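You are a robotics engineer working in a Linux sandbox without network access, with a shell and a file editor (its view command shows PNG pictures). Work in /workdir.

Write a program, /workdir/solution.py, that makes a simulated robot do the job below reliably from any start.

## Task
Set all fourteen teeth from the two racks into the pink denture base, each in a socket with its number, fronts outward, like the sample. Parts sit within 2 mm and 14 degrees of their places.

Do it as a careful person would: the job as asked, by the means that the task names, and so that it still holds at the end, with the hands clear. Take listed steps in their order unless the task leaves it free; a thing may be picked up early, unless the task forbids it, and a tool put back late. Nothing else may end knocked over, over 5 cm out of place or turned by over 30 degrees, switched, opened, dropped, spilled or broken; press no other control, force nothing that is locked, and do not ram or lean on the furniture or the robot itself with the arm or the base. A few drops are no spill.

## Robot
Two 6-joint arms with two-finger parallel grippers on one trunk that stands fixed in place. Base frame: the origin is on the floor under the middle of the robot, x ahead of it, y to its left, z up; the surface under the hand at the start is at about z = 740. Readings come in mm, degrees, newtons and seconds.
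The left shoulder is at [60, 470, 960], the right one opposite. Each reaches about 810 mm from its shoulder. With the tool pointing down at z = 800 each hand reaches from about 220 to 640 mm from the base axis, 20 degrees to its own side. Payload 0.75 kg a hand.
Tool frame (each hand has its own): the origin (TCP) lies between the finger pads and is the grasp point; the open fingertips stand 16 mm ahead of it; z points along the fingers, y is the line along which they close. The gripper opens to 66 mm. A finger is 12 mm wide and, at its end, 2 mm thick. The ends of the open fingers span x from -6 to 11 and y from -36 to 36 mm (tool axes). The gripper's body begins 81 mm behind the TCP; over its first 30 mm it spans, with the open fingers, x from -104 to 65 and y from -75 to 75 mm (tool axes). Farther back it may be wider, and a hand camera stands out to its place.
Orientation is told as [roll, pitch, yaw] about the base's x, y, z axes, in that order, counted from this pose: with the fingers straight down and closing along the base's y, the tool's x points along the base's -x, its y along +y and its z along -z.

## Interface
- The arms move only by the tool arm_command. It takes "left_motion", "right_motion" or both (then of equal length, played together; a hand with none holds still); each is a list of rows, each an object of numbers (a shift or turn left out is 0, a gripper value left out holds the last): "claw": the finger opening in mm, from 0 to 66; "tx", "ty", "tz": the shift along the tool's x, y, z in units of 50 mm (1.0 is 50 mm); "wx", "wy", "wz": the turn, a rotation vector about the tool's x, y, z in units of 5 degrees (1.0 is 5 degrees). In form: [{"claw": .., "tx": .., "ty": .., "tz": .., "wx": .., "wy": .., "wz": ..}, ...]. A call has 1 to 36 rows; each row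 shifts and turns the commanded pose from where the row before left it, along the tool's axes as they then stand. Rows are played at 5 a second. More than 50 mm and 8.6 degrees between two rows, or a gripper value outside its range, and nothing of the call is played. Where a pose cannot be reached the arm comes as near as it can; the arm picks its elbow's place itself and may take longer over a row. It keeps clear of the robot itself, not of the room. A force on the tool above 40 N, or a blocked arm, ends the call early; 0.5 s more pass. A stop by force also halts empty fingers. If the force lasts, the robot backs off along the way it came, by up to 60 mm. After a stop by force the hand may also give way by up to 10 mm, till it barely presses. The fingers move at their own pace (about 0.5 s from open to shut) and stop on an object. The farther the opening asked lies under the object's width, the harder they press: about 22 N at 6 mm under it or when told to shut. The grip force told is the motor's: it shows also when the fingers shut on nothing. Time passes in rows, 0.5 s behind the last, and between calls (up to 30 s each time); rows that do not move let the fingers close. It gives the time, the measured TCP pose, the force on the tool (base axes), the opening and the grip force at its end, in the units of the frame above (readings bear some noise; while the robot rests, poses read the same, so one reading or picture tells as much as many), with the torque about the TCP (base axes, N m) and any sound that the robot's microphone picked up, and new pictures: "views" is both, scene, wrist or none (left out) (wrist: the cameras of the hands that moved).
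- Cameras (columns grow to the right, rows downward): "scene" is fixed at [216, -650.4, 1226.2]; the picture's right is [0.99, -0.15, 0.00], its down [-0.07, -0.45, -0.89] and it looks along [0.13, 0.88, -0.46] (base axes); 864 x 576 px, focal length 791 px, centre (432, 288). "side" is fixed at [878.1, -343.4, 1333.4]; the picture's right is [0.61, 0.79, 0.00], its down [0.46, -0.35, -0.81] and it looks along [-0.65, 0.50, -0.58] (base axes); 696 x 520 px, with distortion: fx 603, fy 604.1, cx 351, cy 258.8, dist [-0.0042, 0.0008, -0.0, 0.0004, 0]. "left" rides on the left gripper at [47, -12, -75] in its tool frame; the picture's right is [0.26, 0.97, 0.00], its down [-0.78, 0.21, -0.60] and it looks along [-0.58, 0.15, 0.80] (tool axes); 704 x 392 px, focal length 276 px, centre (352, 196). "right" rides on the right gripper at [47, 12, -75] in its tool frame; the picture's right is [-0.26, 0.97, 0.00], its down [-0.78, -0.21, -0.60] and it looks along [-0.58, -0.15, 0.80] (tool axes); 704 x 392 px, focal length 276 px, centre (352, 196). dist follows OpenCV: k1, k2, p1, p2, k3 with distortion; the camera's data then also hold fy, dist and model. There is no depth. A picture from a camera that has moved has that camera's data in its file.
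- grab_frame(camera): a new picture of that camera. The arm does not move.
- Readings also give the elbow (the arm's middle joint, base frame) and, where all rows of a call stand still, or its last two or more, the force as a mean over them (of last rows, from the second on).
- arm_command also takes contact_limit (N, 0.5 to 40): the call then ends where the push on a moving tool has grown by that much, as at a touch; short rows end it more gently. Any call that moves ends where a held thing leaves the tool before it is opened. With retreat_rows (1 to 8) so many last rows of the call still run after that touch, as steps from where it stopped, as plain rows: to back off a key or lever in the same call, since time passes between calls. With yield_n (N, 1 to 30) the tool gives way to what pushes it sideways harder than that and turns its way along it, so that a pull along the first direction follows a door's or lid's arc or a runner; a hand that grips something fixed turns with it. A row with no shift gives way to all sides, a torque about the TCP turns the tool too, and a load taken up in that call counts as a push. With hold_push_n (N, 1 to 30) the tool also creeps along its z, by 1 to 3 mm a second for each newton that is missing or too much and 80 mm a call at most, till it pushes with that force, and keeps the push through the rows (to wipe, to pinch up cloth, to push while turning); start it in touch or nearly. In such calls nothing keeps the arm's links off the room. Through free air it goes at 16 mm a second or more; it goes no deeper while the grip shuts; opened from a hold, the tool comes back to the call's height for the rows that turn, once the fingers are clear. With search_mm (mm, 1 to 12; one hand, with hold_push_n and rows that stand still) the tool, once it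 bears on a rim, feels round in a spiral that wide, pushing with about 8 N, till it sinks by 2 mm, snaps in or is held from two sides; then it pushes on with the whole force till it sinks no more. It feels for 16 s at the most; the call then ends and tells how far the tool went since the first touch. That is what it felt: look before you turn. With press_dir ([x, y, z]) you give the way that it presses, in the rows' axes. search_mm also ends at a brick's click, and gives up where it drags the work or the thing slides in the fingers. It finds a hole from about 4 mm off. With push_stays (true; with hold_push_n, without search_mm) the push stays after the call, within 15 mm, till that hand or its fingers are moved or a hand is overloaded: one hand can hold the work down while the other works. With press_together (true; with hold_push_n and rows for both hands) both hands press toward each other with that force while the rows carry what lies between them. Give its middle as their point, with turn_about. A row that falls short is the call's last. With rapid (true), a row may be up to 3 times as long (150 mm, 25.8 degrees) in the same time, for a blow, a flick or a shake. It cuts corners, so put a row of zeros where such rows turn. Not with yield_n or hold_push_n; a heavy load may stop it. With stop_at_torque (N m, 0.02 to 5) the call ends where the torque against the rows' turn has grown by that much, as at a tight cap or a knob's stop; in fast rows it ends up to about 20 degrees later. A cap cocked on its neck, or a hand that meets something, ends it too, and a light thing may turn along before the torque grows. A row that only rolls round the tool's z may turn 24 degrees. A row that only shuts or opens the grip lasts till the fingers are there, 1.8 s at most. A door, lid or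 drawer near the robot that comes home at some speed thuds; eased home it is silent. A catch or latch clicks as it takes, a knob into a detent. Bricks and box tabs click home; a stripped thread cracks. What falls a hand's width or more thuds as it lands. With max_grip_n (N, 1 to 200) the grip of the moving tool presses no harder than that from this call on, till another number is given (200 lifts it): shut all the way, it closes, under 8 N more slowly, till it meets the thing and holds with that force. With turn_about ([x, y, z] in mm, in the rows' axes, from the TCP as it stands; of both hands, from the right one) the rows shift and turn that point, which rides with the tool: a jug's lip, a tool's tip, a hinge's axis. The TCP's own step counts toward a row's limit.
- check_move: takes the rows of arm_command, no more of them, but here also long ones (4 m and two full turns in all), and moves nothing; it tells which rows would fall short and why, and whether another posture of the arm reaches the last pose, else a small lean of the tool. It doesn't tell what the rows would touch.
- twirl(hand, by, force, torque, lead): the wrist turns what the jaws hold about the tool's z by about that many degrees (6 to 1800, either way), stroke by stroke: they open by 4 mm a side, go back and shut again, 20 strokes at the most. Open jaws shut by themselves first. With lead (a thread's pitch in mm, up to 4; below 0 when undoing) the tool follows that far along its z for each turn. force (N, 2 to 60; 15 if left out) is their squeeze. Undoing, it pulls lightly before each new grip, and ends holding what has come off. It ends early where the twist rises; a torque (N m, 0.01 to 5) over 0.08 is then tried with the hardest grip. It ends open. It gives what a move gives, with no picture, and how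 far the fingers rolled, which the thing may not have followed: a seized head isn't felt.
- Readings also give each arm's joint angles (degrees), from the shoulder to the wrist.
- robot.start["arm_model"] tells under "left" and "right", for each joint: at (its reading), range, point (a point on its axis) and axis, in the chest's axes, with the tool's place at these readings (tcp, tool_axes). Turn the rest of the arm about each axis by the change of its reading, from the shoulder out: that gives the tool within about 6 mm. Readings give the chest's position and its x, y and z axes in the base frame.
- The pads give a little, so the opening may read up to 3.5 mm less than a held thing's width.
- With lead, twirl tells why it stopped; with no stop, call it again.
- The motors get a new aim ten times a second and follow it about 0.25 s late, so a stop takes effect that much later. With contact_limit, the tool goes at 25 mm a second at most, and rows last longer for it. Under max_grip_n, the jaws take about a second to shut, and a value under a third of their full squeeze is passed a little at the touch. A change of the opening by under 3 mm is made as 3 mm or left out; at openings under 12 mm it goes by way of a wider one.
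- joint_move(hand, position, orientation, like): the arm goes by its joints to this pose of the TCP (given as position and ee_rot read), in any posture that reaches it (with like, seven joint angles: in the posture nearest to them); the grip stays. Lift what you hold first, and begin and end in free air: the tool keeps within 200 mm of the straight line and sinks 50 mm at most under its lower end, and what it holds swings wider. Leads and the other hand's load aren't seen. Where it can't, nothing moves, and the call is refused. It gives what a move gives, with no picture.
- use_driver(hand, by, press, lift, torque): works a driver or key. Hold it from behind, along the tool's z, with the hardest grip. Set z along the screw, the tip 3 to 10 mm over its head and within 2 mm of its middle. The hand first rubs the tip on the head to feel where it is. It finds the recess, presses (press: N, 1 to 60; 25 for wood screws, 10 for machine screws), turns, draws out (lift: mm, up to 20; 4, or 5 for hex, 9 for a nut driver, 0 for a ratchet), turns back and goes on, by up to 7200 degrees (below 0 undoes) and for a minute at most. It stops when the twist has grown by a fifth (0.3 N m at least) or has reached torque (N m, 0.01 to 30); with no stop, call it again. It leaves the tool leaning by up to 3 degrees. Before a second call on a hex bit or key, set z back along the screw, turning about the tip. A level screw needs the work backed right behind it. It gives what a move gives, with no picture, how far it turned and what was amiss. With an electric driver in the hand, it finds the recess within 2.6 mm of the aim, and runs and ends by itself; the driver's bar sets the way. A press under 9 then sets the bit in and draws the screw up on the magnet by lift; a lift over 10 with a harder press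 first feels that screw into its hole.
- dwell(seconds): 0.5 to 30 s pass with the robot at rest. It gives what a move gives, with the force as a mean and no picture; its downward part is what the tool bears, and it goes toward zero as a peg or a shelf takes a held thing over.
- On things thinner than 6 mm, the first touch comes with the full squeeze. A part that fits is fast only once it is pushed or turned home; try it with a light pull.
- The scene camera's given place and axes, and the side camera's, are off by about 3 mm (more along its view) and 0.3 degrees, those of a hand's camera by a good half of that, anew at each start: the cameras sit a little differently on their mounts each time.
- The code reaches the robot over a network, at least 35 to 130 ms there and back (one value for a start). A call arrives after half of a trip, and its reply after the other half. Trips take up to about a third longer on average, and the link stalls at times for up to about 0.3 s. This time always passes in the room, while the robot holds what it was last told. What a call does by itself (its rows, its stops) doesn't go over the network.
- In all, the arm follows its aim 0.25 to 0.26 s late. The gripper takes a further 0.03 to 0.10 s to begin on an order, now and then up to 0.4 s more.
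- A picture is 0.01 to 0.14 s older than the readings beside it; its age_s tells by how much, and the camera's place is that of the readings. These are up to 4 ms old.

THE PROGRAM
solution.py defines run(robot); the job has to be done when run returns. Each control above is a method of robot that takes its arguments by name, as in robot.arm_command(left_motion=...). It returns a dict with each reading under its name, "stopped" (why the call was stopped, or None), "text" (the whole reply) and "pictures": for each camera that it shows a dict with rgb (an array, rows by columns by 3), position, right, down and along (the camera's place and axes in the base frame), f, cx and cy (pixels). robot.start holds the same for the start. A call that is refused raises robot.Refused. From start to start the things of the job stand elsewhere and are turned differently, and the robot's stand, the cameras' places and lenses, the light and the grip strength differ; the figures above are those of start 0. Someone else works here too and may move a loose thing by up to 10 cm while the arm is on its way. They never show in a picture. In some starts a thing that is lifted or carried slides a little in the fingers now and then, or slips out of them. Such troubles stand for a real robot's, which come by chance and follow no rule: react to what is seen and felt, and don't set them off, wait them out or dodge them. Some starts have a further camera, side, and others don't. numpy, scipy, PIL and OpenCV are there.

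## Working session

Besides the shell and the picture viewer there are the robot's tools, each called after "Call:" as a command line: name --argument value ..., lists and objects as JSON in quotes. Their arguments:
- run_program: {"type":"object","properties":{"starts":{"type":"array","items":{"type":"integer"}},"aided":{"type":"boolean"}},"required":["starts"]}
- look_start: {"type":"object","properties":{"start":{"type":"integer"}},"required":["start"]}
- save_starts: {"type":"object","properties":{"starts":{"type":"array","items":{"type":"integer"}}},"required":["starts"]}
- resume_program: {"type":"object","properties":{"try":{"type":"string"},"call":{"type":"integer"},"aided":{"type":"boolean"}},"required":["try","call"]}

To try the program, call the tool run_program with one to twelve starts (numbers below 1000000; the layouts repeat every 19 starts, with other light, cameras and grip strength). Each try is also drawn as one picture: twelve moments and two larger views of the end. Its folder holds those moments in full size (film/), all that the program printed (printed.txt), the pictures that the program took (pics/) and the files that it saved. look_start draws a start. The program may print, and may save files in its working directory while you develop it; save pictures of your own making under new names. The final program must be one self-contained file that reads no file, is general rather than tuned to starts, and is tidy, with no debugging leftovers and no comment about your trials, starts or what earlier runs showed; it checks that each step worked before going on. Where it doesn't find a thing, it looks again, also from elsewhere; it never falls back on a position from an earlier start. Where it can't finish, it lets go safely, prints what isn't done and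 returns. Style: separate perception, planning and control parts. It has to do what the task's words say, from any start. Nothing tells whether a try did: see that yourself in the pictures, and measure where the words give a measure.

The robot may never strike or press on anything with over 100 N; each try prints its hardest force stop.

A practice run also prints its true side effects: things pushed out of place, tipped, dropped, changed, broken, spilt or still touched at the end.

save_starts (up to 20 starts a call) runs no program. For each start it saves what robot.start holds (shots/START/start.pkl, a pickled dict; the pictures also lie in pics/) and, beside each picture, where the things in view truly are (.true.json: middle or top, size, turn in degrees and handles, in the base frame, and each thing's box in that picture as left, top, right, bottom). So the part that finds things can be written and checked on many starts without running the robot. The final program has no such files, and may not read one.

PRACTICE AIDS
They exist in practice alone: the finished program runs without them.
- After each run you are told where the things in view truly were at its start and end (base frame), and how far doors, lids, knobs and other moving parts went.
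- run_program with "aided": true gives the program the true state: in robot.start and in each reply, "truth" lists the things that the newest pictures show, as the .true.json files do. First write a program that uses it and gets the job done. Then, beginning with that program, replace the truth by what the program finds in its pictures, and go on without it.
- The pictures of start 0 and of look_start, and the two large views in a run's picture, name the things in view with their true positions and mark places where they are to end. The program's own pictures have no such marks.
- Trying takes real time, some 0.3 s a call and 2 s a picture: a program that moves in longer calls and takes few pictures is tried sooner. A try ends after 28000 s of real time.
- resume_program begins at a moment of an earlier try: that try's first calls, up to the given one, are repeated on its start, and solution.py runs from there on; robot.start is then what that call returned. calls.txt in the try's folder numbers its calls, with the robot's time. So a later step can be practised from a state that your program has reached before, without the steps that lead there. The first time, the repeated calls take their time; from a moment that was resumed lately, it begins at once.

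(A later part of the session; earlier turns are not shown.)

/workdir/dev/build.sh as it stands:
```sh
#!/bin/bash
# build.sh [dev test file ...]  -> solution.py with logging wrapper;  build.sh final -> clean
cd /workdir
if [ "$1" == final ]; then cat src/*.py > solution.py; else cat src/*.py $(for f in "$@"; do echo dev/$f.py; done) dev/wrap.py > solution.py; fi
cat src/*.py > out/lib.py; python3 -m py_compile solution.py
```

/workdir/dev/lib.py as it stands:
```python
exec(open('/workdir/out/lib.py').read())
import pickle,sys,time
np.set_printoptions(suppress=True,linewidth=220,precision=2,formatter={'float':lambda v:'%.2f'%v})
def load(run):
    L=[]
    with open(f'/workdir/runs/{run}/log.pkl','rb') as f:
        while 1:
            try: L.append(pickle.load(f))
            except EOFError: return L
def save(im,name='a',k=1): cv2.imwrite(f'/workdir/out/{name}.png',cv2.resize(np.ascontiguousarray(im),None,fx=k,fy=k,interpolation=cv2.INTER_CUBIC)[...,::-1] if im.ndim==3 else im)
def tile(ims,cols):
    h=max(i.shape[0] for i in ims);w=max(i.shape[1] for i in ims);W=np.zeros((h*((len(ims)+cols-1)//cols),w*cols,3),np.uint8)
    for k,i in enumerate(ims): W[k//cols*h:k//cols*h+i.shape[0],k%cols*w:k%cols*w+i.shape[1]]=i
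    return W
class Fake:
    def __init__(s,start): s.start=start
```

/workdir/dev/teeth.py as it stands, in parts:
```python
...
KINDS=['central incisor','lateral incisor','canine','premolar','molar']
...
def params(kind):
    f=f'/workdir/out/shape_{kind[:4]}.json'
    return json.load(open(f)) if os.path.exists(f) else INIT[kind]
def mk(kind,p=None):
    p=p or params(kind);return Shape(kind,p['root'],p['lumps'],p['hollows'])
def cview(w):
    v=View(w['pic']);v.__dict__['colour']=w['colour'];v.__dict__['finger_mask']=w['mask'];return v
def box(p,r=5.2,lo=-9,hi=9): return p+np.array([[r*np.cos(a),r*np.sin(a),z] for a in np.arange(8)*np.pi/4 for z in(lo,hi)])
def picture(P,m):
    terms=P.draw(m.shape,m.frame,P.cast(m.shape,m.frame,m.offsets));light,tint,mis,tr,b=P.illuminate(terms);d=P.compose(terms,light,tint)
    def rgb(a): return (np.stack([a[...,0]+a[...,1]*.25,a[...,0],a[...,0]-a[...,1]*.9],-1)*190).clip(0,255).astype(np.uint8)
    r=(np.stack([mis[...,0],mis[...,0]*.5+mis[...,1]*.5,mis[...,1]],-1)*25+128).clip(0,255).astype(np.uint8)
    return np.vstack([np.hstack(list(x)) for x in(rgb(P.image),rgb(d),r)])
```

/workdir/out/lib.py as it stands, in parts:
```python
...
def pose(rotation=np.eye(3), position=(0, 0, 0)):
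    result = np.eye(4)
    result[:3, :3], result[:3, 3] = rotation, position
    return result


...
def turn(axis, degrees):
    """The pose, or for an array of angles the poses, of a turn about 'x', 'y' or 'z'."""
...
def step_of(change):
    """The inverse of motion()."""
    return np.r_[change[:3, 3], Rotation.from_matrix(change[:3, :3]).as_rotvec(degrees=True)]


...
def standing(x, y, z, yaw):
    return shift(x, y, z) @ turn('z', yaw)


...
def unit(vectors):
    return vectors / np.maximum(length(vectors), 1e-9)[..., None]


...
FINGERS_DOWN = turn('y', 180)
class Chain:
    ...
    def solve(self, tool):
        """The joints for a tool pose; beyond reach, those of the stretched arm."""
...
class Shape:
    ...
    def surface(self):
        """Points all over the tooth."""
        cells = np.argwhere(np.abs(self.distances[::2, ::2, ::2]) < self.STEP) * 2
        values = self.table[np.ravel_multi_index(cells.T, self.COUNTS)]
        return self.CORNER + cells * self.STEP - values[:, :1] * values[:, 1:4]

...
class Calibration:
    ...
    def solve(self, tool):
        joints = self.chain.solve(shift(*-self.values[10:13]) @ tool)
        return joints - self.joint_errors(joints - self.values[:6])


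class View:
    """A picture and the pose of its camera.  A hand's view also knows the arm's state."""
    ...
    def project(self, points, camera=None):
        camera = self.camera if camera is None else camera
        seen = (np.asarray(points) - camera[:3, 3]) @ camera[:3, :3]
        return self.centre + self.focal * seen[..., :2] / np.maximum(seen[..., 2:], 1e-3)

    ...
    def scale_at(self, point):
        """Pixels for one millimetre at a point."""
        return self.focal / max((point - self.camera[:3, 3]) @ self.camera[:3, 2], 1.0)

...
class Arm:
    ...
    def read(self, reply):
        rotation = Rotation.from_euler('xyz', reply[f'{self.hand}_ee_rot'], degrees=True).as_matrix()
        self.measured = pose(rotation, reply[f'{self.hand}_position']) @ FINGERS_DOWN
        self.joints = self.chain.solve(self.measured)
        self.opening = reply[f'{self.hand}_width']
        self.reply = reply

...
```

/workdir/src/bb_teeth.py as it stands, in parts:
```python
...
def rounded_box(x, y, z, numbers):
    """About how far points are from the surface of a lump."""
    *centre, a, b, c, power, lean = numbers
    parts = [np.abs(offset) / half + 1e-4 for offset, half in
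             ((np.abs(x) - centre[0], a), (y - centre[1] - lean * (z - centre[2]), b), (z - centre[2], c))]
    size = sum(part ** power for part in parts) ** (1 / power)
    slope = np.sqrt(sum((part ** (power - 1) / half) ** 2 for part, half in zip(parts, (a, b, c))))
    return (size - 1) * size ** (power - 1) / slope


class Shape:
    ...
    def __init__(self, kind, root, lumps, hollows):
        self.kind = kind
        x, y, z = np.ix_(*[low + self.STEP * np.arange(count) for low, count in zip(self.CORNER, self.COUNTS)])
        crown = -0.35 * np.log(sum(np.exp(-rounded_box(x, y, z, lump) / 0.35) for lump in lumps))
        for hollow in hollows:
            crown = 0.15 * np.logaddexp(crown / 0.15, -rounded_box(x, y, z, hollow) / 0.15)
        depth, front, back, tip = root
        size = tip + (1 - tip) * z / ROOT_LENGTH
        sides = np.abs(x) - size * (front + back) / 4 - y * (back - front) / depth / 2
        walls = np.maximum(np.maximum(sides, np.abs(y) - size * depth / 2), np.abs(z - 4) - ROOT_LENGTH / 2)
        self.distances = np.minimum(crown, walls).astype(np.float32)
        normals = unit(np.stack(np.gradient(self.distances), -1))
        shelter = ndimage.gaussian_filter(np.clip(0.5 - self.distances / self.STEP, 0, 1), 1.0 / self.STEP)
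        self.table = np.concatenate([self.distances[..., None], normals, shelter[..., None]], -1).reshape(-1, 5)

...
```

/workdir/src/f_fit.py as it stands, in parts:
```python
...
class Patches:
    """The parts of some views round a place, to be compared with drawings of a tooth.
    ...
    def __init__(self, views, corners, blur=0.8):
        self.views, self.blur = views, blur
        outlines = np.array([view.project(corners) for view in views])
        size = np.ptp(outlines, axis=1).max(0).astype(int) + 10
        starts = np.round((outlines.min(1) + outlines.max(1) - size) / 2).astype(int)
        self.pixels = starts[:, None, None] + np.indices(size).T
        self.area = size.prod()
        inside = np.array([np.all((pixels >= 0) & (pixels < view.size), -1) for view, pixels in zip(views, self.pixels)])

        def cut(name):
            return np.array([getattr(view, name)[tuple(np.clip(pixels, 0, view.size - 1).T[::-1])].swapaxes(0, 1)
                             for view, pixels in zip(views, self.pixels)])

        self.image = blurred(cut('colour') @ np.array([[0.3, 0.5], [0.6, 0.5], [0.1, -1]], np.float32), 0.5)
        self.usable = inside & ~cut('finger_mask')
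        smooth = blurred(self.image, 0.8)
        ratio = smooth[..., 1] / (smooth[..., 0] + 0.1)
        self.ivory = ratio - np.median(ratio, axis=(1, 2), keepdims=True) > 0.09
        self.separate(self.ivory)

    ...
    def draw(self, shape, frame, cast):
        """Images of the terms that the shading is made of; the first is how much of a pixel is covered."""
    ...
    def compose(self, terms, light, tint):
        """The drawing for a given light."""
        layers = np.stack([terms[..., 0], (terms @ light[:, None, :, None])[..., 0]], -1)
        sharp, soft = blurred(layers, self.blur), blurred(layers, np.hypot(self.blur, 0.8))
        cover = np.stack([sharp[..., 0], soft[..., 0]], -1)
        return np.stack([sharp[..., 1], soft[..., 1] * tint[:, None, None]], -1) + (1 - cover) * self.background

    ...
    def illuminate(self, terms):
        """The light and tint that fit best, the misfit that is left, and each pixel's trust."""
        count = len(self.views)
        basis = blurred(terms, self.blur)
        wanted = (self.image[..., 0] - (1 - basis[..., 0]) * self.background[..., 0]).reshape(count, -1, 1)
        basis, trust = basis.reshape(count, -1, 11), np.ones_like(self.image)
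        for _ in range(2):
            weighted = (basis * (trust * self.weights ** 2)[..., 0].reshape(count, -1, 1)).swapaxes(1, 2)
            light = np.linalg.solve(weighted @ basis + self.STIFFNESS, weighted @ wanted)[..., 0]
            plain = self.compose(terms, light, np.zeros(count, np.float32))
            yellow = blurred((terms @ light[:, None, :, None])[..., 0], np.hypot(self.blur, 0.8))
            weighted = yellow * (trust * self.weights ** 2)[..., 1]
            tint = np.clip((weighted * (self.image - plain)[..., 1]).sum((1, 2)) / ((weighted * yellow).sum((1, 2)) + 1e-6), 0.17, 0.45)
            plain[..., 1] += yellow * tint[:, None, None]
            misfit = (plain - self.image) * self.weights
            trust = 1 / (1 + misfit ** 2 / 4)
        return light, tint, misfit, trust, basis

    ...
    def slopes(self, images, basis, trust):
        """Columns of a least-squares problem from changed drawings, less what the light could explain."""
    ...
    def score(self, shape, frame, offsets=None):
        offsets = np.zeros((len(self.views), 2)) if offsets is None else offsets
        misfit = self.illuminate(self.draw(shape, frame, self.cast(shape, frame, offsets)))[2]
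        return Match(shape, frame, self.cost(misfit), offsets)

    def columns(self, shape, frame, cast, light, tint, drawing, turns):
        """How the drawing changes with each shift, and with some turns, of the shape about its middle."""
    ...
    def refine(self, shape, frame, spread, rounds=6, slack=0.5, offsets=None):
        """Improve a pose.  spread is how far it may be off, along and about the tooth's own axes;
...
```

View /workdir/out/a.png

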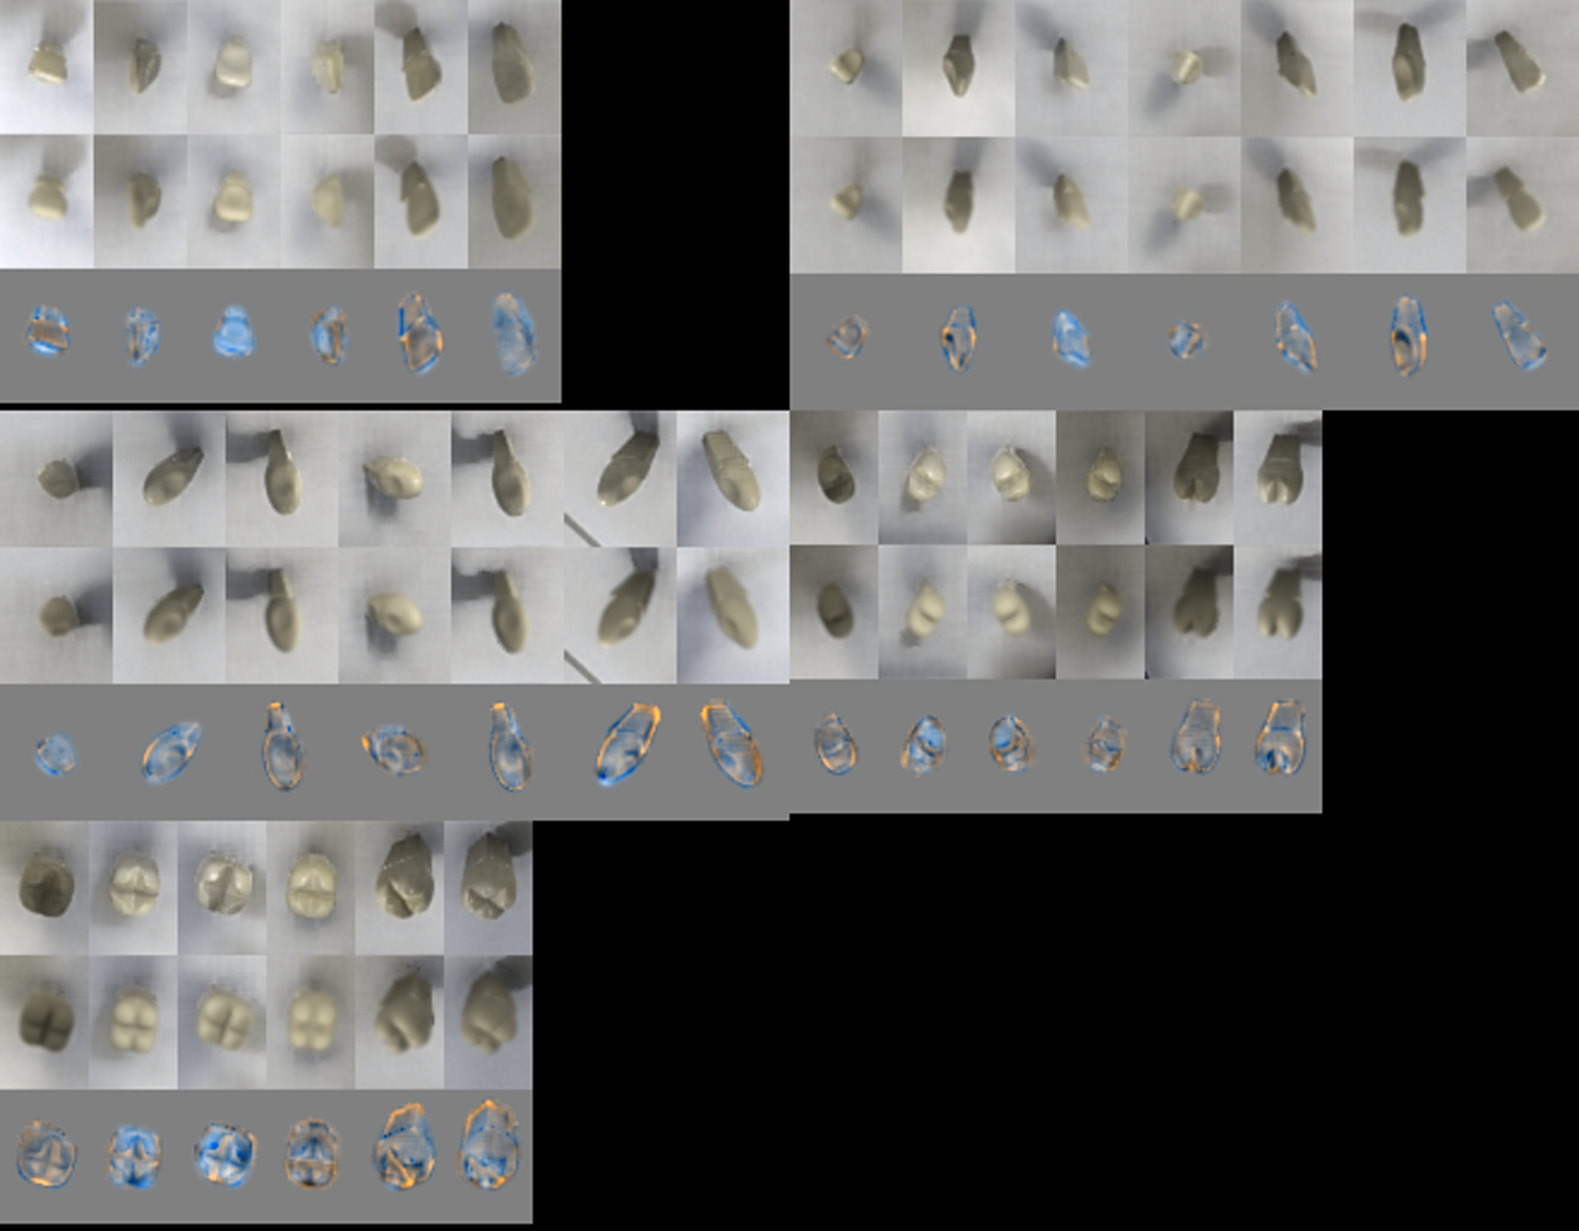

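```bash
cd /workdir; sed -i 's/ + 1e-6), 0.17, 0.45)/ + 1e-6), self.palest, 0.5)/; s/^        self.separate(self.ivory)/        self.palest = np.median(ratio, axis=(1, 2)) + 0.12\n        self.separate(self.ivory)/' src/f_fit.py
cat > dev/fitshape.py <<'E'
exec(open('dev/teeth.py').read())
def flat(p): return np.r_[p['root'],np.ravel(p['lumps']),np.ravel(p['hollows'])]
def unflat(v,p):
    n=len(p['lumps']);r=v[4:].reshape(-1,8);return dict(root=v[:4].tolist(),lumps=r[:n].tolist(),hollows=r[n:].tolist())
def instances(kind):
    I=[]
    for s in(0,8,12):
        for o in pickle.load(open(f'out/crops_009_start{s}.pkl','rb')):
            if o['truth']['name']==kind and o['truth']['tilt']<5:
                I.append(dict(P=Patches([cview(w) for w in o['W']],box(o['p']),blur=1.2 if s==12 else .65),frame=standing(*o['p'][:2],739.5,o['truth']['yaw']+o['dyaw']),yaw=o['truth']['yaw']+o['dyaw'],off=None,spread=[2,2,1.5,0,0,.5],slack=.5,s=s))
    if os.path.exists('dev/closeinst.py'): exec(open('dev/closeinst.py').read(),globals());I+=close_instances(kind)
    return I
def fit(kind,iters):
    p=params(kind);v=flat(p);v0=v.copy();I=instances(kind)
    sig=np.r_[.3,.3,.3,.05,np.tile([.6,.8,1,.7,.7,1,.5,.1],(len(v)-4)//8)]
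    free=[i for i in range(len(v)) if not(i>=4 and (i-4)%8==0 and v[i]==0)]
    for it in range(iters):
        t0=time.time();S=mk(kind,unflat(v,p));tot=0;St=[]
        for o in I:
            P=o['P'];f0=o['frame'] if 'yaw' not in o else standing(*o['frame'][:3,3],o['yaw'])
            m=P.refine(S,f0,o['spread'],rounds=5 if it==0 else 2,slack=o['slack'],offsets=o['off']);o['frame'],o['off'],o['m']=m.frame,m.offsets,m;tot+=m.cost
            if it%3==1:
                b0=P.blur;cs=[]
                for b in(b0*.87,b0,b0*1.15): P.blur=b;cs.append((P.score(S,m.frame,m.offsets).cost,b))
                P.blur=max(min(cs)[1],.45)
            cast=P.cast(S,m.frame,m.offsets);terms=P.draw(S,m.frame,cast);light,tint,mis,trust,basis=P.illuminate(terms);dr=P.compose(terms,light,tint)
            St.append((cast,light,tint,mis,trust,basis,dr,[]))
        json.dump(unflat(v,p),open(f'out/shape_{kind[:4]}.json','w'))
        for i in free:
            w=v.copy();w[i]+=sig[i]*.08;S2=mk(kind,unflat(w,p))
            for o,(cast,light,tint,mis,trust,basis,dr,cols) in zip(I,St): cols.append((o['P'].compose(o['P'].draw(S2,o['frame'],cast),light,tint)-dr)/.08)
        H=np.zeros((len(free),)*2);g=np.zeros(len(free))
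        for o,(cast,light,tint,mis,trust,basis,dr,cols) in zip(I,St):
            P=o['P'];turns=[k for k in(3,4,5) if o['spread'][k]>1];sl=P.slopes(P.columns(S,o['frame'],cast,light,tint,dr,turns)+cols,basis,trust);n=3+len(turns);V=len(P.views)
            N=np.zeros((V,sl.shape[1],n+2*V),np.float32);N[...,:n]=sl[...,:n]*3
            for k,view in enumerate(P.views): N[k,:,n+2*k:n+2*k+2]=sl[k,:,:3]@(o['frame'][:3,:3].T@view.camera[:3,:2]/view.scale_at(o['frame'][:3,3]))*o['slack']
            N=N.reshape(-1,n+2*V).astype(float);J=sl[...,n:].reshape(-1,len(free)).astype(float);r=(mis*np.sqrt(trust)).ravel()
            NJ=N.T@J;K=np.linalg.solve(N.T@N+8*np.eye(n+2*V),NJ);wt=o.get('wt',1)
            H+=wt*(J.T@J-NJ.T@K);g+=wt*(J.T@r)
        lam=40;d=np.linalg.solve(H+np.eye(len(free))*(lam+100),g+lam*((v-v0)/sig)[free]);d*=1.3;d/=max(1,np.abs(d).max()/.7)
        v[free]-=d*sig[free];r=v[4:].reshape(-1,8);r[:,6]=r[:,6].clip(1.1,6);r[:,3:6]=r[:,3:6].clip(.4,30)
        print(kind,it,'%.0f'%tot,'step %.2f'%np.abs(d).max(),'%.0fs'%(time.time()-t0),flush=True)
    print(np.array(v[:4]),'\n',v[4:].reshape(-1,8),'\nheight',S.height,S.surface.min(0),S.surface.max(0),'blur',[(o['s'],round(o['P'].blur,2)) for o in I],'z',np.array([o['frame'][2,3] for o in I]))
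    for o in I:
        f=o['P'].refine(S,o['frame']@turn('z',180),o['spread'],slack=o['slack']);o['flip']=f.cost
    print('cost/flip',[(o['s'],int(o['m'].cost),int(o['flip']-o['m'].cost)) for o in I],flush=True)
    ims=[picture(o['P'],o['m']) for o in I];pickle.dump(ims,open(f'out/fit_{kind[:4]}.pkl','wb'))
for k in sys.argv[2:]: fit([x for x in KINDS if x.startswith(k)][0],int(sys.argv[1]))
E
dev/build.sh t1; export OMP_NUM_THREADS=1 OPENBLAS_NUM_THREADS=1; (python3 dev/fitshape.py 14 cent late can > out/f1.txt 2>&1 &) ; python3 dev/fitshape.py 12 prem mol > out/f2.txt 2>&1; cat out/f1.txt out/f2.txt
```

```text
central incisor 0 12557 step 0.50 2s
central incisor 1 10212 step 0.36 2s
central incisor 2 9423 step 0.38 2s
central incisor 3 9130 step 0.27 2s
central incisor 4 8880 step 0.28 2s
central incisor 5 8738 step 0.15 2s
central incisor 6 8712 step 0.16 2s
central incisor 7 8681 step 0.24 2s
central incisor 8 8672 step 0.14 2s
central incisor 9 8641 step 0.05 2s
central incisor 10 8634 step 0.06 2s
central incisor 11 8599 step 0.12 2s
central incisor 12 8657 step 0.10 1s
central incisor 13 8619 step 0.16 2s
[5.22 6.08 3.70 0.58] 
 [[0.00 -0.22 10.46 3.15 2.76 4.86 2.73 -0.01]
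 [0.00 -0.97 13.28 3.51 1.21 3.62 2.90 -0.06]
 [0.00 3.01 13.84 3.78 2.96 4.30 2.18 -0.04]] 
height 16.98123268224299 [-3.57 -3.04 0.00] [3.57 2.52 16.98] blur [(0, 0.86), (8, 0.65), (8, 0.57), (12, 0.91)] z [739.33 738.08 739.71 738.78]
cost/flip [(0, 2248, 1562), (8, 1596, 2613), (8, 2627, 4193), (12, 2146, 3785)]
lateral incisor 0 16811 step 0.70 3s
lateral incisor 1 13870 step 0.70 2s
lateral incisor 2 11801 step 0.35 2s
lateral incisor 3 10926 step 0.38 2s
lateral incisor 4 10507 step 0.28 2s
lateral incisor 5 10100 step 0.19 2s
lateral incisor 6 9960 step 0.16 2s
lateral incisor 7 9895 step 0.12 2s
lateral incisor 8 9774 step 0.11 2s
lateral incisor 9 9726 step 0.12 2s
lateral incisor 10 9765 step 0.09 2s
lateral incisor 11 9671 step 0.06 2s
lateral incisor 12 9682 step 0.04 2s
lateral incisor 13 9682 step 0.05 2s
[4.78 4.48 2.64 0.54] 
 [[0.00 -0.11 10.39 2.35 2.96 4.42 2.87 0.07]
 [0.00 -1.05 12.78 2.64 1.23 3.14 3.05 -0.01]
 [0.00 3.31 13.41 3.44 3.13 4.42 2.32 -0.09]] 
height 15.921408474445343 [-2.73 -3.12 0.00] [2.73 2.62 15.92] blur [(0, 0.57), (0, 0.65), (8, 0.57), (8, 0.57), (12, 1.04), (12, 0.69)] z [738.97 738.66 738.49 739.69 739.91 738.83]
cost/flip [(0, 1428, 3963), (0, 2142, 3568), (8, 1096, 3247), (8, 1533, 2818), (12, 1678, 1797), (12, 1803, 2564)]
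canine 0 23138 step 0.70 3s
canine 1 18425 step 0.52 2s
canine 2 16461 step 0.28 2s
canine 3 16057 step 0.18 2s
canine 4 15938 step 0.12 2s
canine 5 15708 step 0.06 2s
canine 6 15665 step 0.05 2s
canine 7 15665 step 0.05 2s
canine 8 15554 step 0.05 2s
canine 9 15564 step 0.06 2s
canine 10 15553 step 0.07 2s
canine 11 15552 step 0.05 2s
canine 12 15528 step 0.06 2s
canine 13 15567 step 0.11 3s
[5.89 5.02 3.37 0.61] 
 [[0.00 -0.31 10.54 3.12 3.35 4.65 2.23 -0.11]
 [0.00 -0.88 12.67 3.01 2.48 4.83 2.27 -0.07]
 [0.00 3.55 14.68 3.22 2.34 3.59 2.35 -0.05]] 
height 17.399558290839195 [-3.26 -3.81 0.00] [3.26 3.10 17.40] blur [(0, 0.57), (0, 0.57), (8, 0.57), (8, 0.49), (12, 0.69), (12, 0.79)] z [738.31 738.03 739.15 739.61 739.99 738.89]
cost/flip [(0, 3419, 4364), (0, 2519, 3318), (8, 1809, 2514), (8, 2264, 4564), (12, 3132, 2975), (12, 2421, 2357)]
premolar 0 51272 step 0.67 5s
premolar 1 43032 step 0.70 5s
premolar 2 40546 step 0.41 4s
premolar 3 39890 step 0.27 4s
premolar 4 39433 step 0.15 5s
premolar 5 39016 step 0.21 4s
premolar 6 38753 step 0.13 4s
premolar 7 38675 step 0.10 4s
premolar 8 38605 step 0.15 3s
premolar 9 38503 step 0.10 4s
premolar 10 38482 step 0.16 4s
premolar 11 38333 step 0.07 4s
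[6.72 3.74 3.59 0.61] 
 [[0.00 -0.03 10.68 2.87 4.17 3.95 2.56 0.00]
 [0.00 -1.43 12.90 2.76 2.10 2.36 1.88 -0.20]
 [0.00 1.33 13.04 2.72 2.12 2.61 1.89 0.09]
 [0.00 0.31 17.01 8.12 0.47 3.17 1.58 0.15]] 
height 15.703448355197906 [-2.93 -4.20 0.00] [2.93 4.14 15.70] blur [(0, 0.65), (0, 0.86), (0, 0.75), (0, 0.75), (8, 0.57), (8, 0.75), (8, 0.65), (8, 0.49), (12, 1.04), (12, 0.69), (12, 0.79), (12, 0.79)] z [738.23 738.12 738.19 738.84 738.24 738.43 738.65 738.90 739.32 738.97 739.85 738.53]
cost/flip [(0, 2688, -83), (0, 3107, 72), (0, 3430, 196), (0, 2924, 191), (8, 3294, 219), (8, 2159, 127), (8, 2664, -25), (8, 2864, 23), (12, 2762, -78), (12, 4678, 473), (12, 3685, 342), (12, 4072, 634)]
molar 0 86212 step 0.70 7s
molar 1 79020 step 0.70 7s
molar 2 71234 step 0.62 7s
molar 3 68622 step 0.32 6s
molar 4 68036 step 0.34 7s
molar 5 67744 step 0.35 6s
molar 6 67531 step 0.38 6s
molar 7 67731 step 0.35 5s
molar 8 67486 step 0.19 5s
molar 9 67572 step 0.21 6s
molar 10 67594 step 0.33 6s
molar 11 67554 step 0.19 6s
[7.68 6.83 6.73 0.68] 
 [[0.00 -0.06 10.95 4.49 4.95 4.20 2.95 0.00]
 [1.21 -1.93 13.68 2.68 2.22 1.24 2.19 -0.05]
 [1.26 1.52 13.61 2.73 2.41 1.53 2.08 0.02]
 [0.00 0.46 17.06 10.73 1.43 3.16 2.02 0.22]
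 [0.00 -0.48 17.97 2.69 9.98 3.42 2.03 0.02]] 
height 15.339052945375443 [-4.48 -4.98 0.00] [4.48 4.90 15.34] blur [(0, 0.75), (0, 0.86), (0, 0.99), (0, 0.99), (8, 0.86), (8, 0.86), (8, 0.65), (8, 0.75), (12, 1.04), (12, 1.2), (12, 0.91), (12, 0.91)] z [737.77 737.99 737.71 738.38 739.02 738.39 739.28 738.82 739.44 739.97 738.79 738.92]
cost/flip [(0, 5176, 148), (0, 6248, 48), (0, 5395, 92), (0, 5213, 45), (8, 4881, -3), (8, 4318, 49), (8, 6001, 170), (8, 5773, 99), (12, 5190, -161), (12, 6938, 0), (12, 5565, 156), (12, 6851, -186)]
```

```bash
cd /workdir; cat > dev/showfit.py <<'E'
exec(open('dev/lib.py').read())
ims=[]
for a in sys.argv[1:]:
    k,i=a.split(':');F=pickle.load(open(f'out/fit_{k}.pkl','rb'));ims+=[F[int(j)] for j in i.split(',')]
t=tile(ims,2);save(t,k=1900/t.shape[1])
E
python3 dev/showfit.py prem:5,7 mola:4,6
```

```text
(no output)
```

View /workdir/out/a.png

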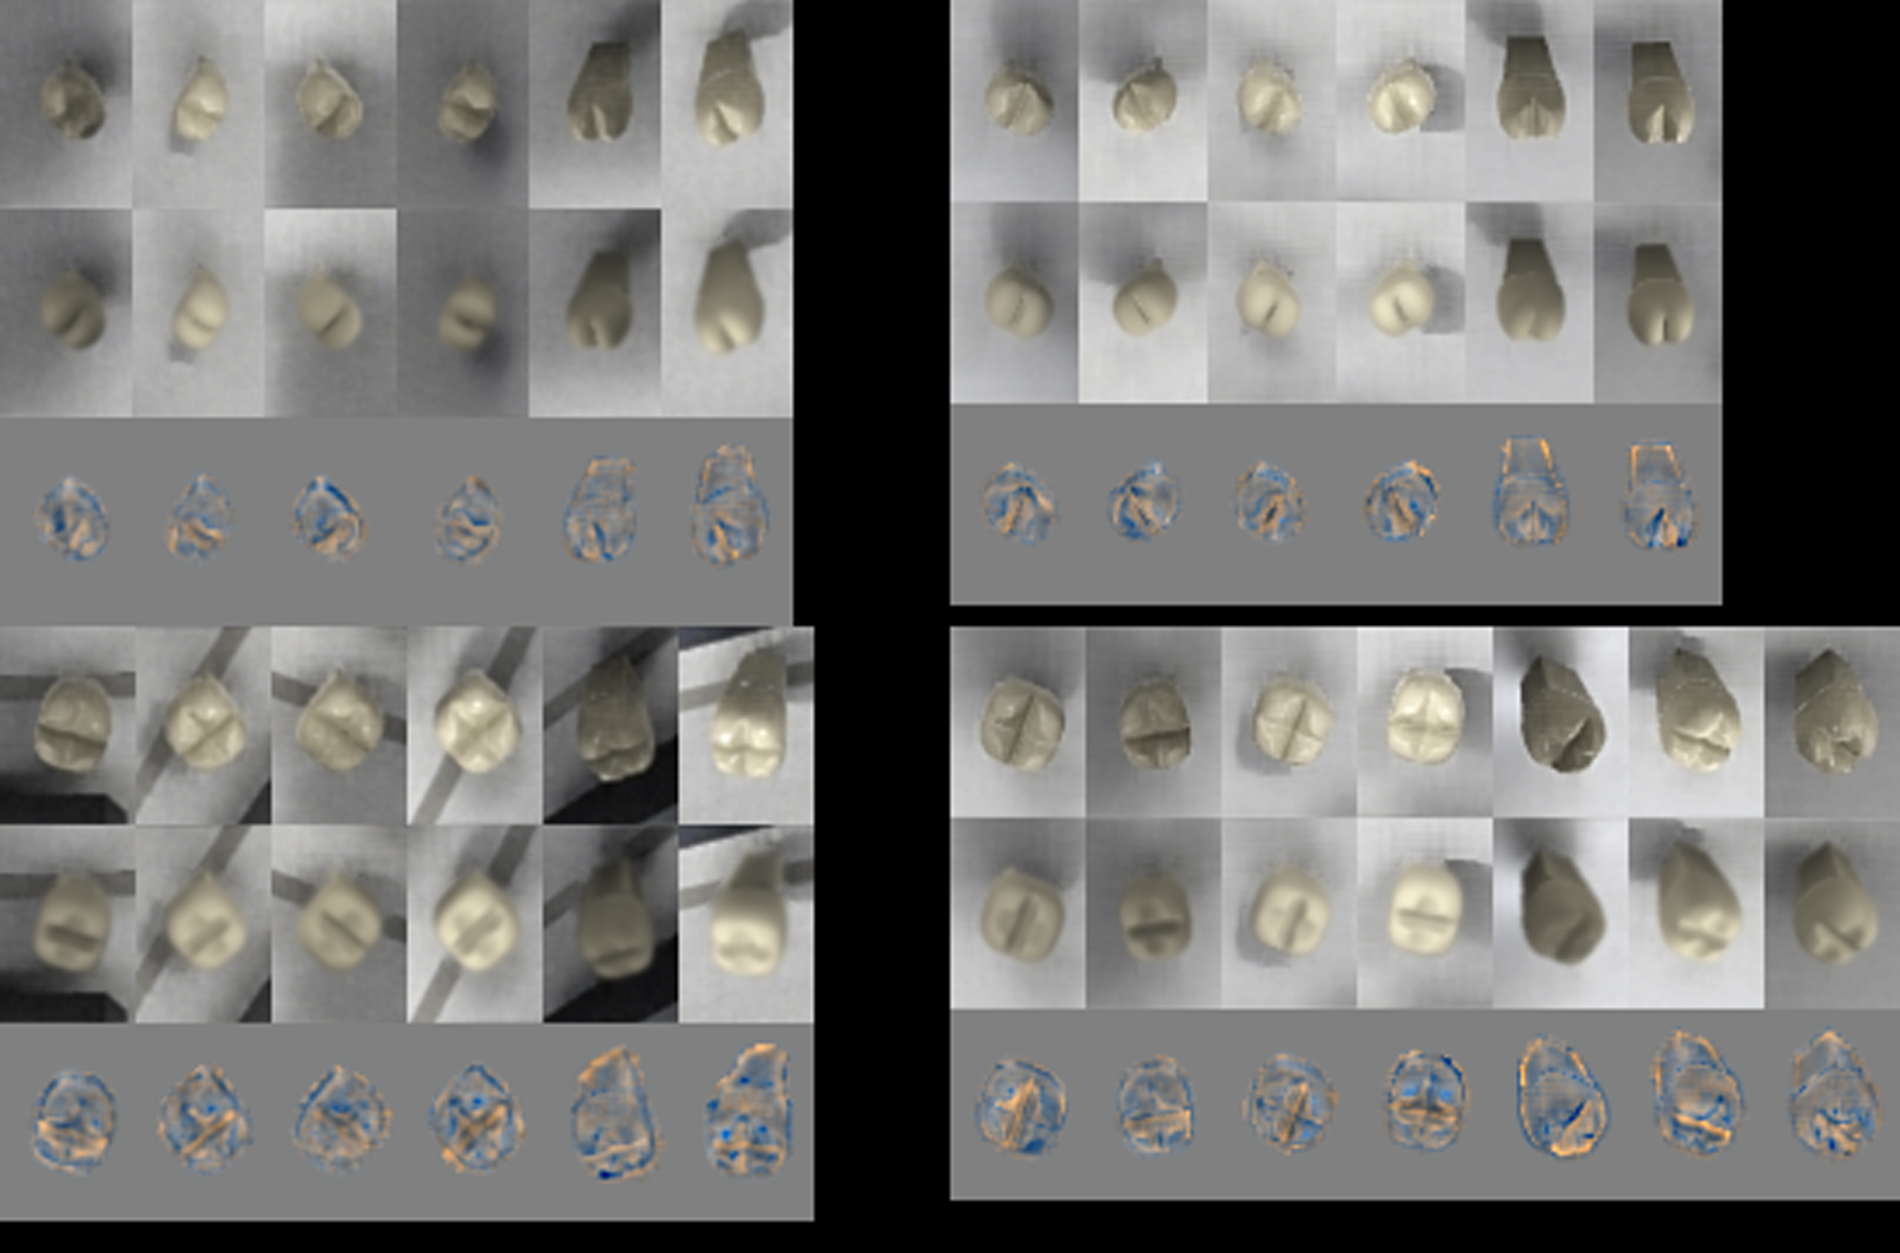

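```bash
cd /workdir; cat > dev/d4.py <<'E'
exec(open('dev/lib.py').read())
C=pickle.load(open('out/close.pkl','rb'));ims=[]
for o,ks in((C[2],(2,3,4,5)),(C[3],(0,2,3)),(C[4],(0,2,3))):
    for k in ks:
        w=o['W'][k];P=w['P'];cam=pose(w['Rc'],w['tc']);v=View(P);v.camera=cam
        # rectify: virtual camera looking at the tooth with tool -z up
        tgt=np.array([0,0,18.5]);d=unit(tgt-w['tc']);r=unit(np.cross(d,[0,0,-1.]));u=np.cross(d,r)
        xs,ys=np.meshgrid(np.arange(-9,9,.05),np.arange(-11,11,.05));px=v.project(tgt+xs[...,None]*r+ys[...,None]*u).astype(np.float32)
        im=cv2.remap(P['rgb'],px[...,0],px[...,1],cv2.INTER_CUBIC);ims.append((np.clip(im/im.max(),0,1)**.9*255).astype(np.uint8));print(k,d)
save(tile(ims,5))
E
python3 dev/d4.py
```

```text
2 [0.84 -0.51 -0.16]
3 [0.98 -0.01 -0.17]
4 [0.87 0.47 -0.16]
5 [0.48 0.85 -0.20]
0 [-0.82 -0.53 -0.21]
2 [0.89 -0.39 -0.24]
3 [0.80 0.55 -0.24]
0 [-0.84 -0.52 -0.17]
2 [0.89 -0.43 -0.16]
3 [0.81 0.54 -0.24]
```

View /workdir/out/a.png

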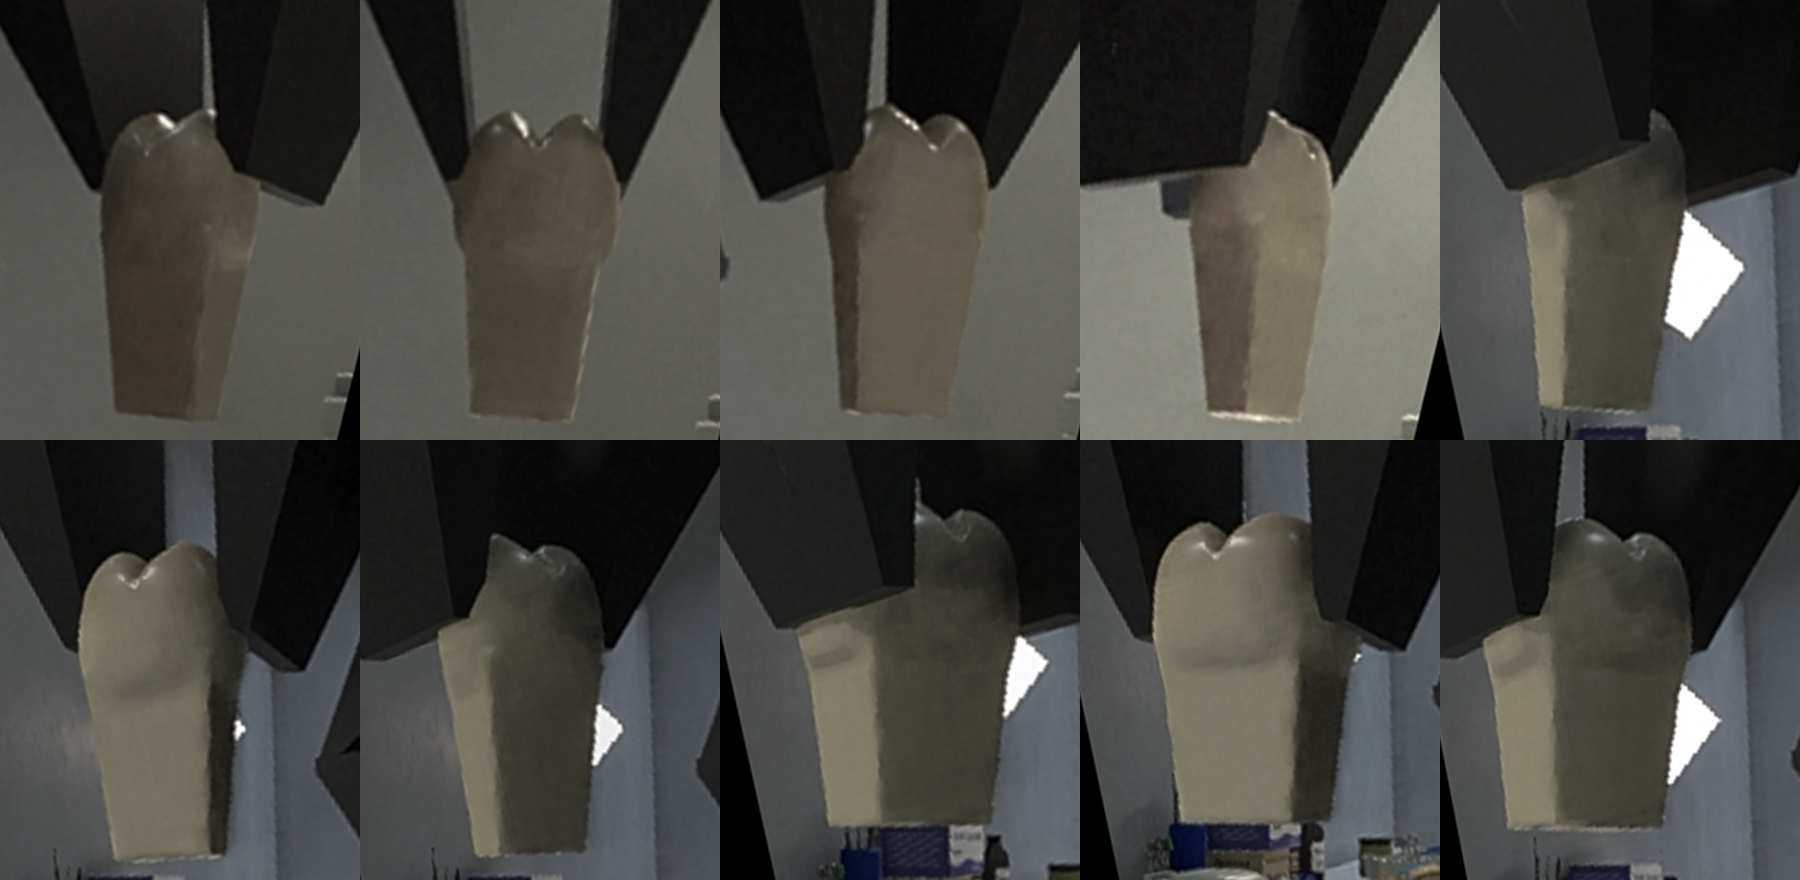

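```bash
cd /workdir; python3 - <<'E'
s=open('src/bb_teeth.py').read()
s=s.replace("*centre, a, b, c, power, lean = numbers","*centre, a, b, below, above, power, lean = numbers\n    c = np.where(z < centre[2], below, above)")
s=s.replace("np.logaddexp(crown / 0.15, -rounded_box(x, y, z, hollow) / 0.15)","np.logaddexp(crown / 0.1, -rounded_box(x, y, z, hollow) / 0.1)").replace("crown = 0.15 *","crown = 0.1 *")
open('src/bb_teeth.py','w').write(s)
import json
for k in('cent','late','cani'):
    p=json.load(open(f'out/shape_{k}.json'))
    for n in('lumps','hollows'): p[n]=[r[:6]+r[5:] for r in p[n]]
    json.dump(p,open(f'out/shape_{k}.json','w'))
json.dump(dict(root=[6.75,4.1,4.1,.64],lumps=[[0,0,10.2,2.9,4.15,3.4,5.9,2.3,0]],hollows=[[0,0,18.7,100,4.6,5,5,1.0,0]]),open('out/shape_prem.json','w'))
json.dump(dict(root=[7.9,6.95,6.95,.68],lumps=[[0,0,10.3,4.5,5,3.4,5.3,2.7,0]],hollows=[[0,0,18.3,100,4.6,5,5,1.0,0],[0,0,19,4.6,100,5,5,1.0,0]]),open('out/shape_mola.json','w'))
s=open('dev/fitshape.py').read()
s=s.replace("reshape(-1,8)","reshape(-1,9)").replace("[.6,.8,1,.7,.7,1,.5,.1],(len(v)-4)//8","[.6,.8,1,.7,.7,1,1,.5,.1],(len(v)-4)//9")
s=s.replace("if not(i>=4 and (i-4)%8==0 and v[i]==0)]","if not(i>=4 and (i-4)%9==0 and v[i]==0) and v[i] not in(100,1.0,5.)]").replace("r[:,6]=r[:,6].clip(1.1,6);r[:,3:6]=r[:,3:6].clip(.4,30)","r[:,7]=r[:,7].clip(1.,6);r[:,3:7]=r[:,3:7].clip(.4,100)")
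open('dev/fitshape.py','w').write(s)
E
sed -i 's/4.5, 5, 3.4/4.5, 4.99, 3.4/' out/shape_mola.json
cat > dev/closeinst.py <<'E'
def close_instances(kind):
    I=[]
    for j,o in enumerate(pickle.load(open('out/close.pkl','rb'))):
        if o['truth']['name']!=kind: continue
        V=[]
        for w in o['W'][:7 if j==2 else 11]:
            P=dict(w['P']);k=.6
            P['rgb']=cv2.resize(P['rgb'],None,fx=k,fy=k,interpolation=cv2.INTER_AREA);P['f']*=k;P['cx']*=k;P['cy']*=k
            v=View(P);v.camera=FINGERS_DOWN@pose(w['Rc'],w['tc']);u=np.round(v.project([0,0,-21.])).astype(int);c=v.rgb.astype(np.float32);t=np.median(c[u[1]-3:u[1]+4,u[0]-3:u[0]+4].reshape(-1,3),0)
            v.__dict__['colour']=c/t.mean()*.6;v.__dict__['finger_mask']=cv2.dilate(((c.mean(2)<t.mean()*.33)|(c.mean(2)>240)).astype(np.uint8),np.ones((4,4)))>0;V.append(v)
        if j>2: continue
        S=mk(kind);P=Patches(V,box(np.array([0,0,-19.5]),5.5,-10,10),blur=.6)
        ms=[P.refine(S,standing(dx,0,-11-S.height,y),[2,2,2,10,10,10],rounds=12,slack=2) for y in(0,180) for dx in(-1.5,0,1.5)];m=min(ms,key=lambda m:m.cost);print([int(m.cost) for m in ms],step_of(m.frame),m.offsets.std(0))
        I.append(dict(P=P,frame=m.frame,off=m.offsets,spread=[2,2,2,10,10,10],slack=2,s=-1,wt=.6))
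    return I
E
dev/build.sh t1; export OMP_NUM_THREADS=1 OPENBLAS_NUM_THREADS=1; (python3 dev/fitshape.py 14 cent late can > out/f1.txt 2>&1 &) ; python3 dev/fitshape.py 14 prem mol > out/f2.txt 2>&1; sleep 20; cat out/f1.txt out/f2.txt | grep -v ' [1-9] [0-9]* step'
```

```text
[66258, 42341, 41945, 68493, 34666, 32245] [1.82 0.37 -27.51 1.66 2.48 -179.30] [1.18 2.33]
central incisor 0 41074 step 0.70 4s
central incisor 10 34652 step 0.15 3s
central incisor 11 34701 step 0.13 3s
central incisor 12 34719 step 0.16 3s
central incisor 13 34778 step 0.10 3s
[5.25 5.96 3.76 0.63] 
 [[0.00 -0.22 11.53 3.11 2.82 5.52 3.50 3.08 0.05]
 [0.00 -0.95 13.10 3.44 0.91 3.90 3.24 3.03 -0.17]
 [0.00 2.66 15.67 4.45 3.08 5.82 4.26 2.69 -0.15]] 
height 16.36754634976387 [-3.53 -3.11 0.00] [3.53 2.56 16.37] blur [(0, 0.86), (8, 0.75), (8, 0.57), (12, 1.04), (-1, 0.91)] z [739.77 738.38 740.09 738.87 -27.48]
cost/flip [(0, 2415, 1723), (8, 1710, 2661), (8, 3004, 4249), (12, 2538, 3454), (-1, 25109, 15595)]
lateral incisor 0 10328 step 0.35 3s
lateral incisor 10 9503 step 0.10 2s
lateral incisor 11 9430 step 0.07 2s
lateral incisor 12 9440 step 0.06 2s
lateral incisor 13 9419 step 0.06 2s
[4.80 4.39 2.50 0.54] 
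 [[0.00 -0.04 10.92 2.36 2.96 4.81 4.08 3.13 0.10]
 [0.00 -1.12 12.93 2.60 1.10 3.14 2.98 3.08 -0.01]
 [0.00 3.83 13.83 4.19 3.69 5.16 4.48 2.51 -0.12]] 
height 15.94373518973589 [-2.72 -3.12 0.00] [2.72 2.59 15.94] blur [(0, 0.57), (0, 0.65), (8, 0.57), (8, 0.57), (12, 1.04), (12, 0.69)] z [738.97 738.84 738.53 739.65 739.97 738.74]
cost/flip [(0, 1403, 3960), (0, 2045, 3597), (8, 1057, 3256), (8, 1507, 2851), (12, 1636, 1863), (12, 1768, 2561)]
[50486, 40397, 48524, 55253, 27854, 29842] [0.29 -0.13 -29.06 0.95 2.35 -178.01] [1.83 0.78]
canine 0 43690 step 0.56 4s
[13125, 11914, 25957, 13284, 10738, 12565] [-0.48 -0.90 -28.15 -0.07 7.04 177.27] [0.71 1.54]
premolar 0 56901 step 0.70 5s
premolar 10 49122 step 0.10 3s
premolar 11 49001 step 0.07 2s
premolar 12 49048 step 0.09 2s
premolar 13 49036 step 0.09 4s
[6.68 3.78 3.76 0.65] 
 [[0.00 -0.02 11.16 2.95 4.12 4.83 4.10 2.64 -0.00]
 [0.00 0.62 18.31 100.00 3.78 5.00 5.00 1.00 0.18]] 
height 15.082774870097637 [-2.95 -4.16 0.00] [2.95 4.07 15.08] blur [(0, 0.75), (0, 0.86), (0, 0.75), (0, 0.86), (8, 0.57), (8, 0.75), (8, 0.65), (8, 0.57), (12, 1.04), (12, 0.69), (12, 0.91), (12, 0.91), (-1, 0.6)] z [738.35 738.30 738.26 738.84 738.51 738.49 738.62 738.88 739.51 739.08 739.94 738.52 -28.08]
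cost/flip [(0, 2555, 158), (0, 3131, 79), (0, 3604, 147), (0, 3151, 39), (8, 3538, 83), (8, 2278, 4), (8, 2730, 9), (8, 2918, -59), (12, 2773, 45), (12, 4940, 173), (12, 4094, 147), (12, 4812, 157), (-1, 8506, 226)]
molar 0 73901 step 0.70 5s
molar 10 66530 step 0.15 3s
molar 11 66531 step 0.14 3s
molar 12 66461 step 0.18 3s
molar 13 66407 step 0.19 4s
[7.61 6.74 6.68 0.67] 
 [[0.00 -0.03 11.73 4.47 4.88 5.13 4.13 3.06 -0.01]
 [0.00 0.72 18.78 100.00 4.88 5.00 5.00 1.00 0.18]
 [0.00 -0.05 19.55 6.70 100.00 5.00 5.00 1.00 0.00]] 
height 15.775055721402168 [-4.47 -4.97 0.00] [4.47 4.80 15.78] blur [(0, 0.75), (0, 0.75), (0, 0.86), (0, 0.99), (8, 0.86), (8, 0.86), (8, 0.57), (8, 0.65), (12, 1.2), (12, 1.2), (12, 0.91), (12, 0.91)] z [737.50 737.52 737.42 738.13 738.53 738.16 739.00 738.67 739.09 739.73 738.34 738.50]
cost/flip [(0, 5066, 91), (0, 6196, -22), (0, 5287, -93), (0, 5178, 36), (8, 4570, 87), (8, 4136, -7), (8, 5828, 89), (8, 5612, 160), (12, 5234, 54), (12, 7132, 39), (12, 5630, 10), (12, 6531, -227)]
```

```bash
cd /workdir; python3 dev/showfit.py prem:5,12 mola:4,6
```

```text
(no output)
```

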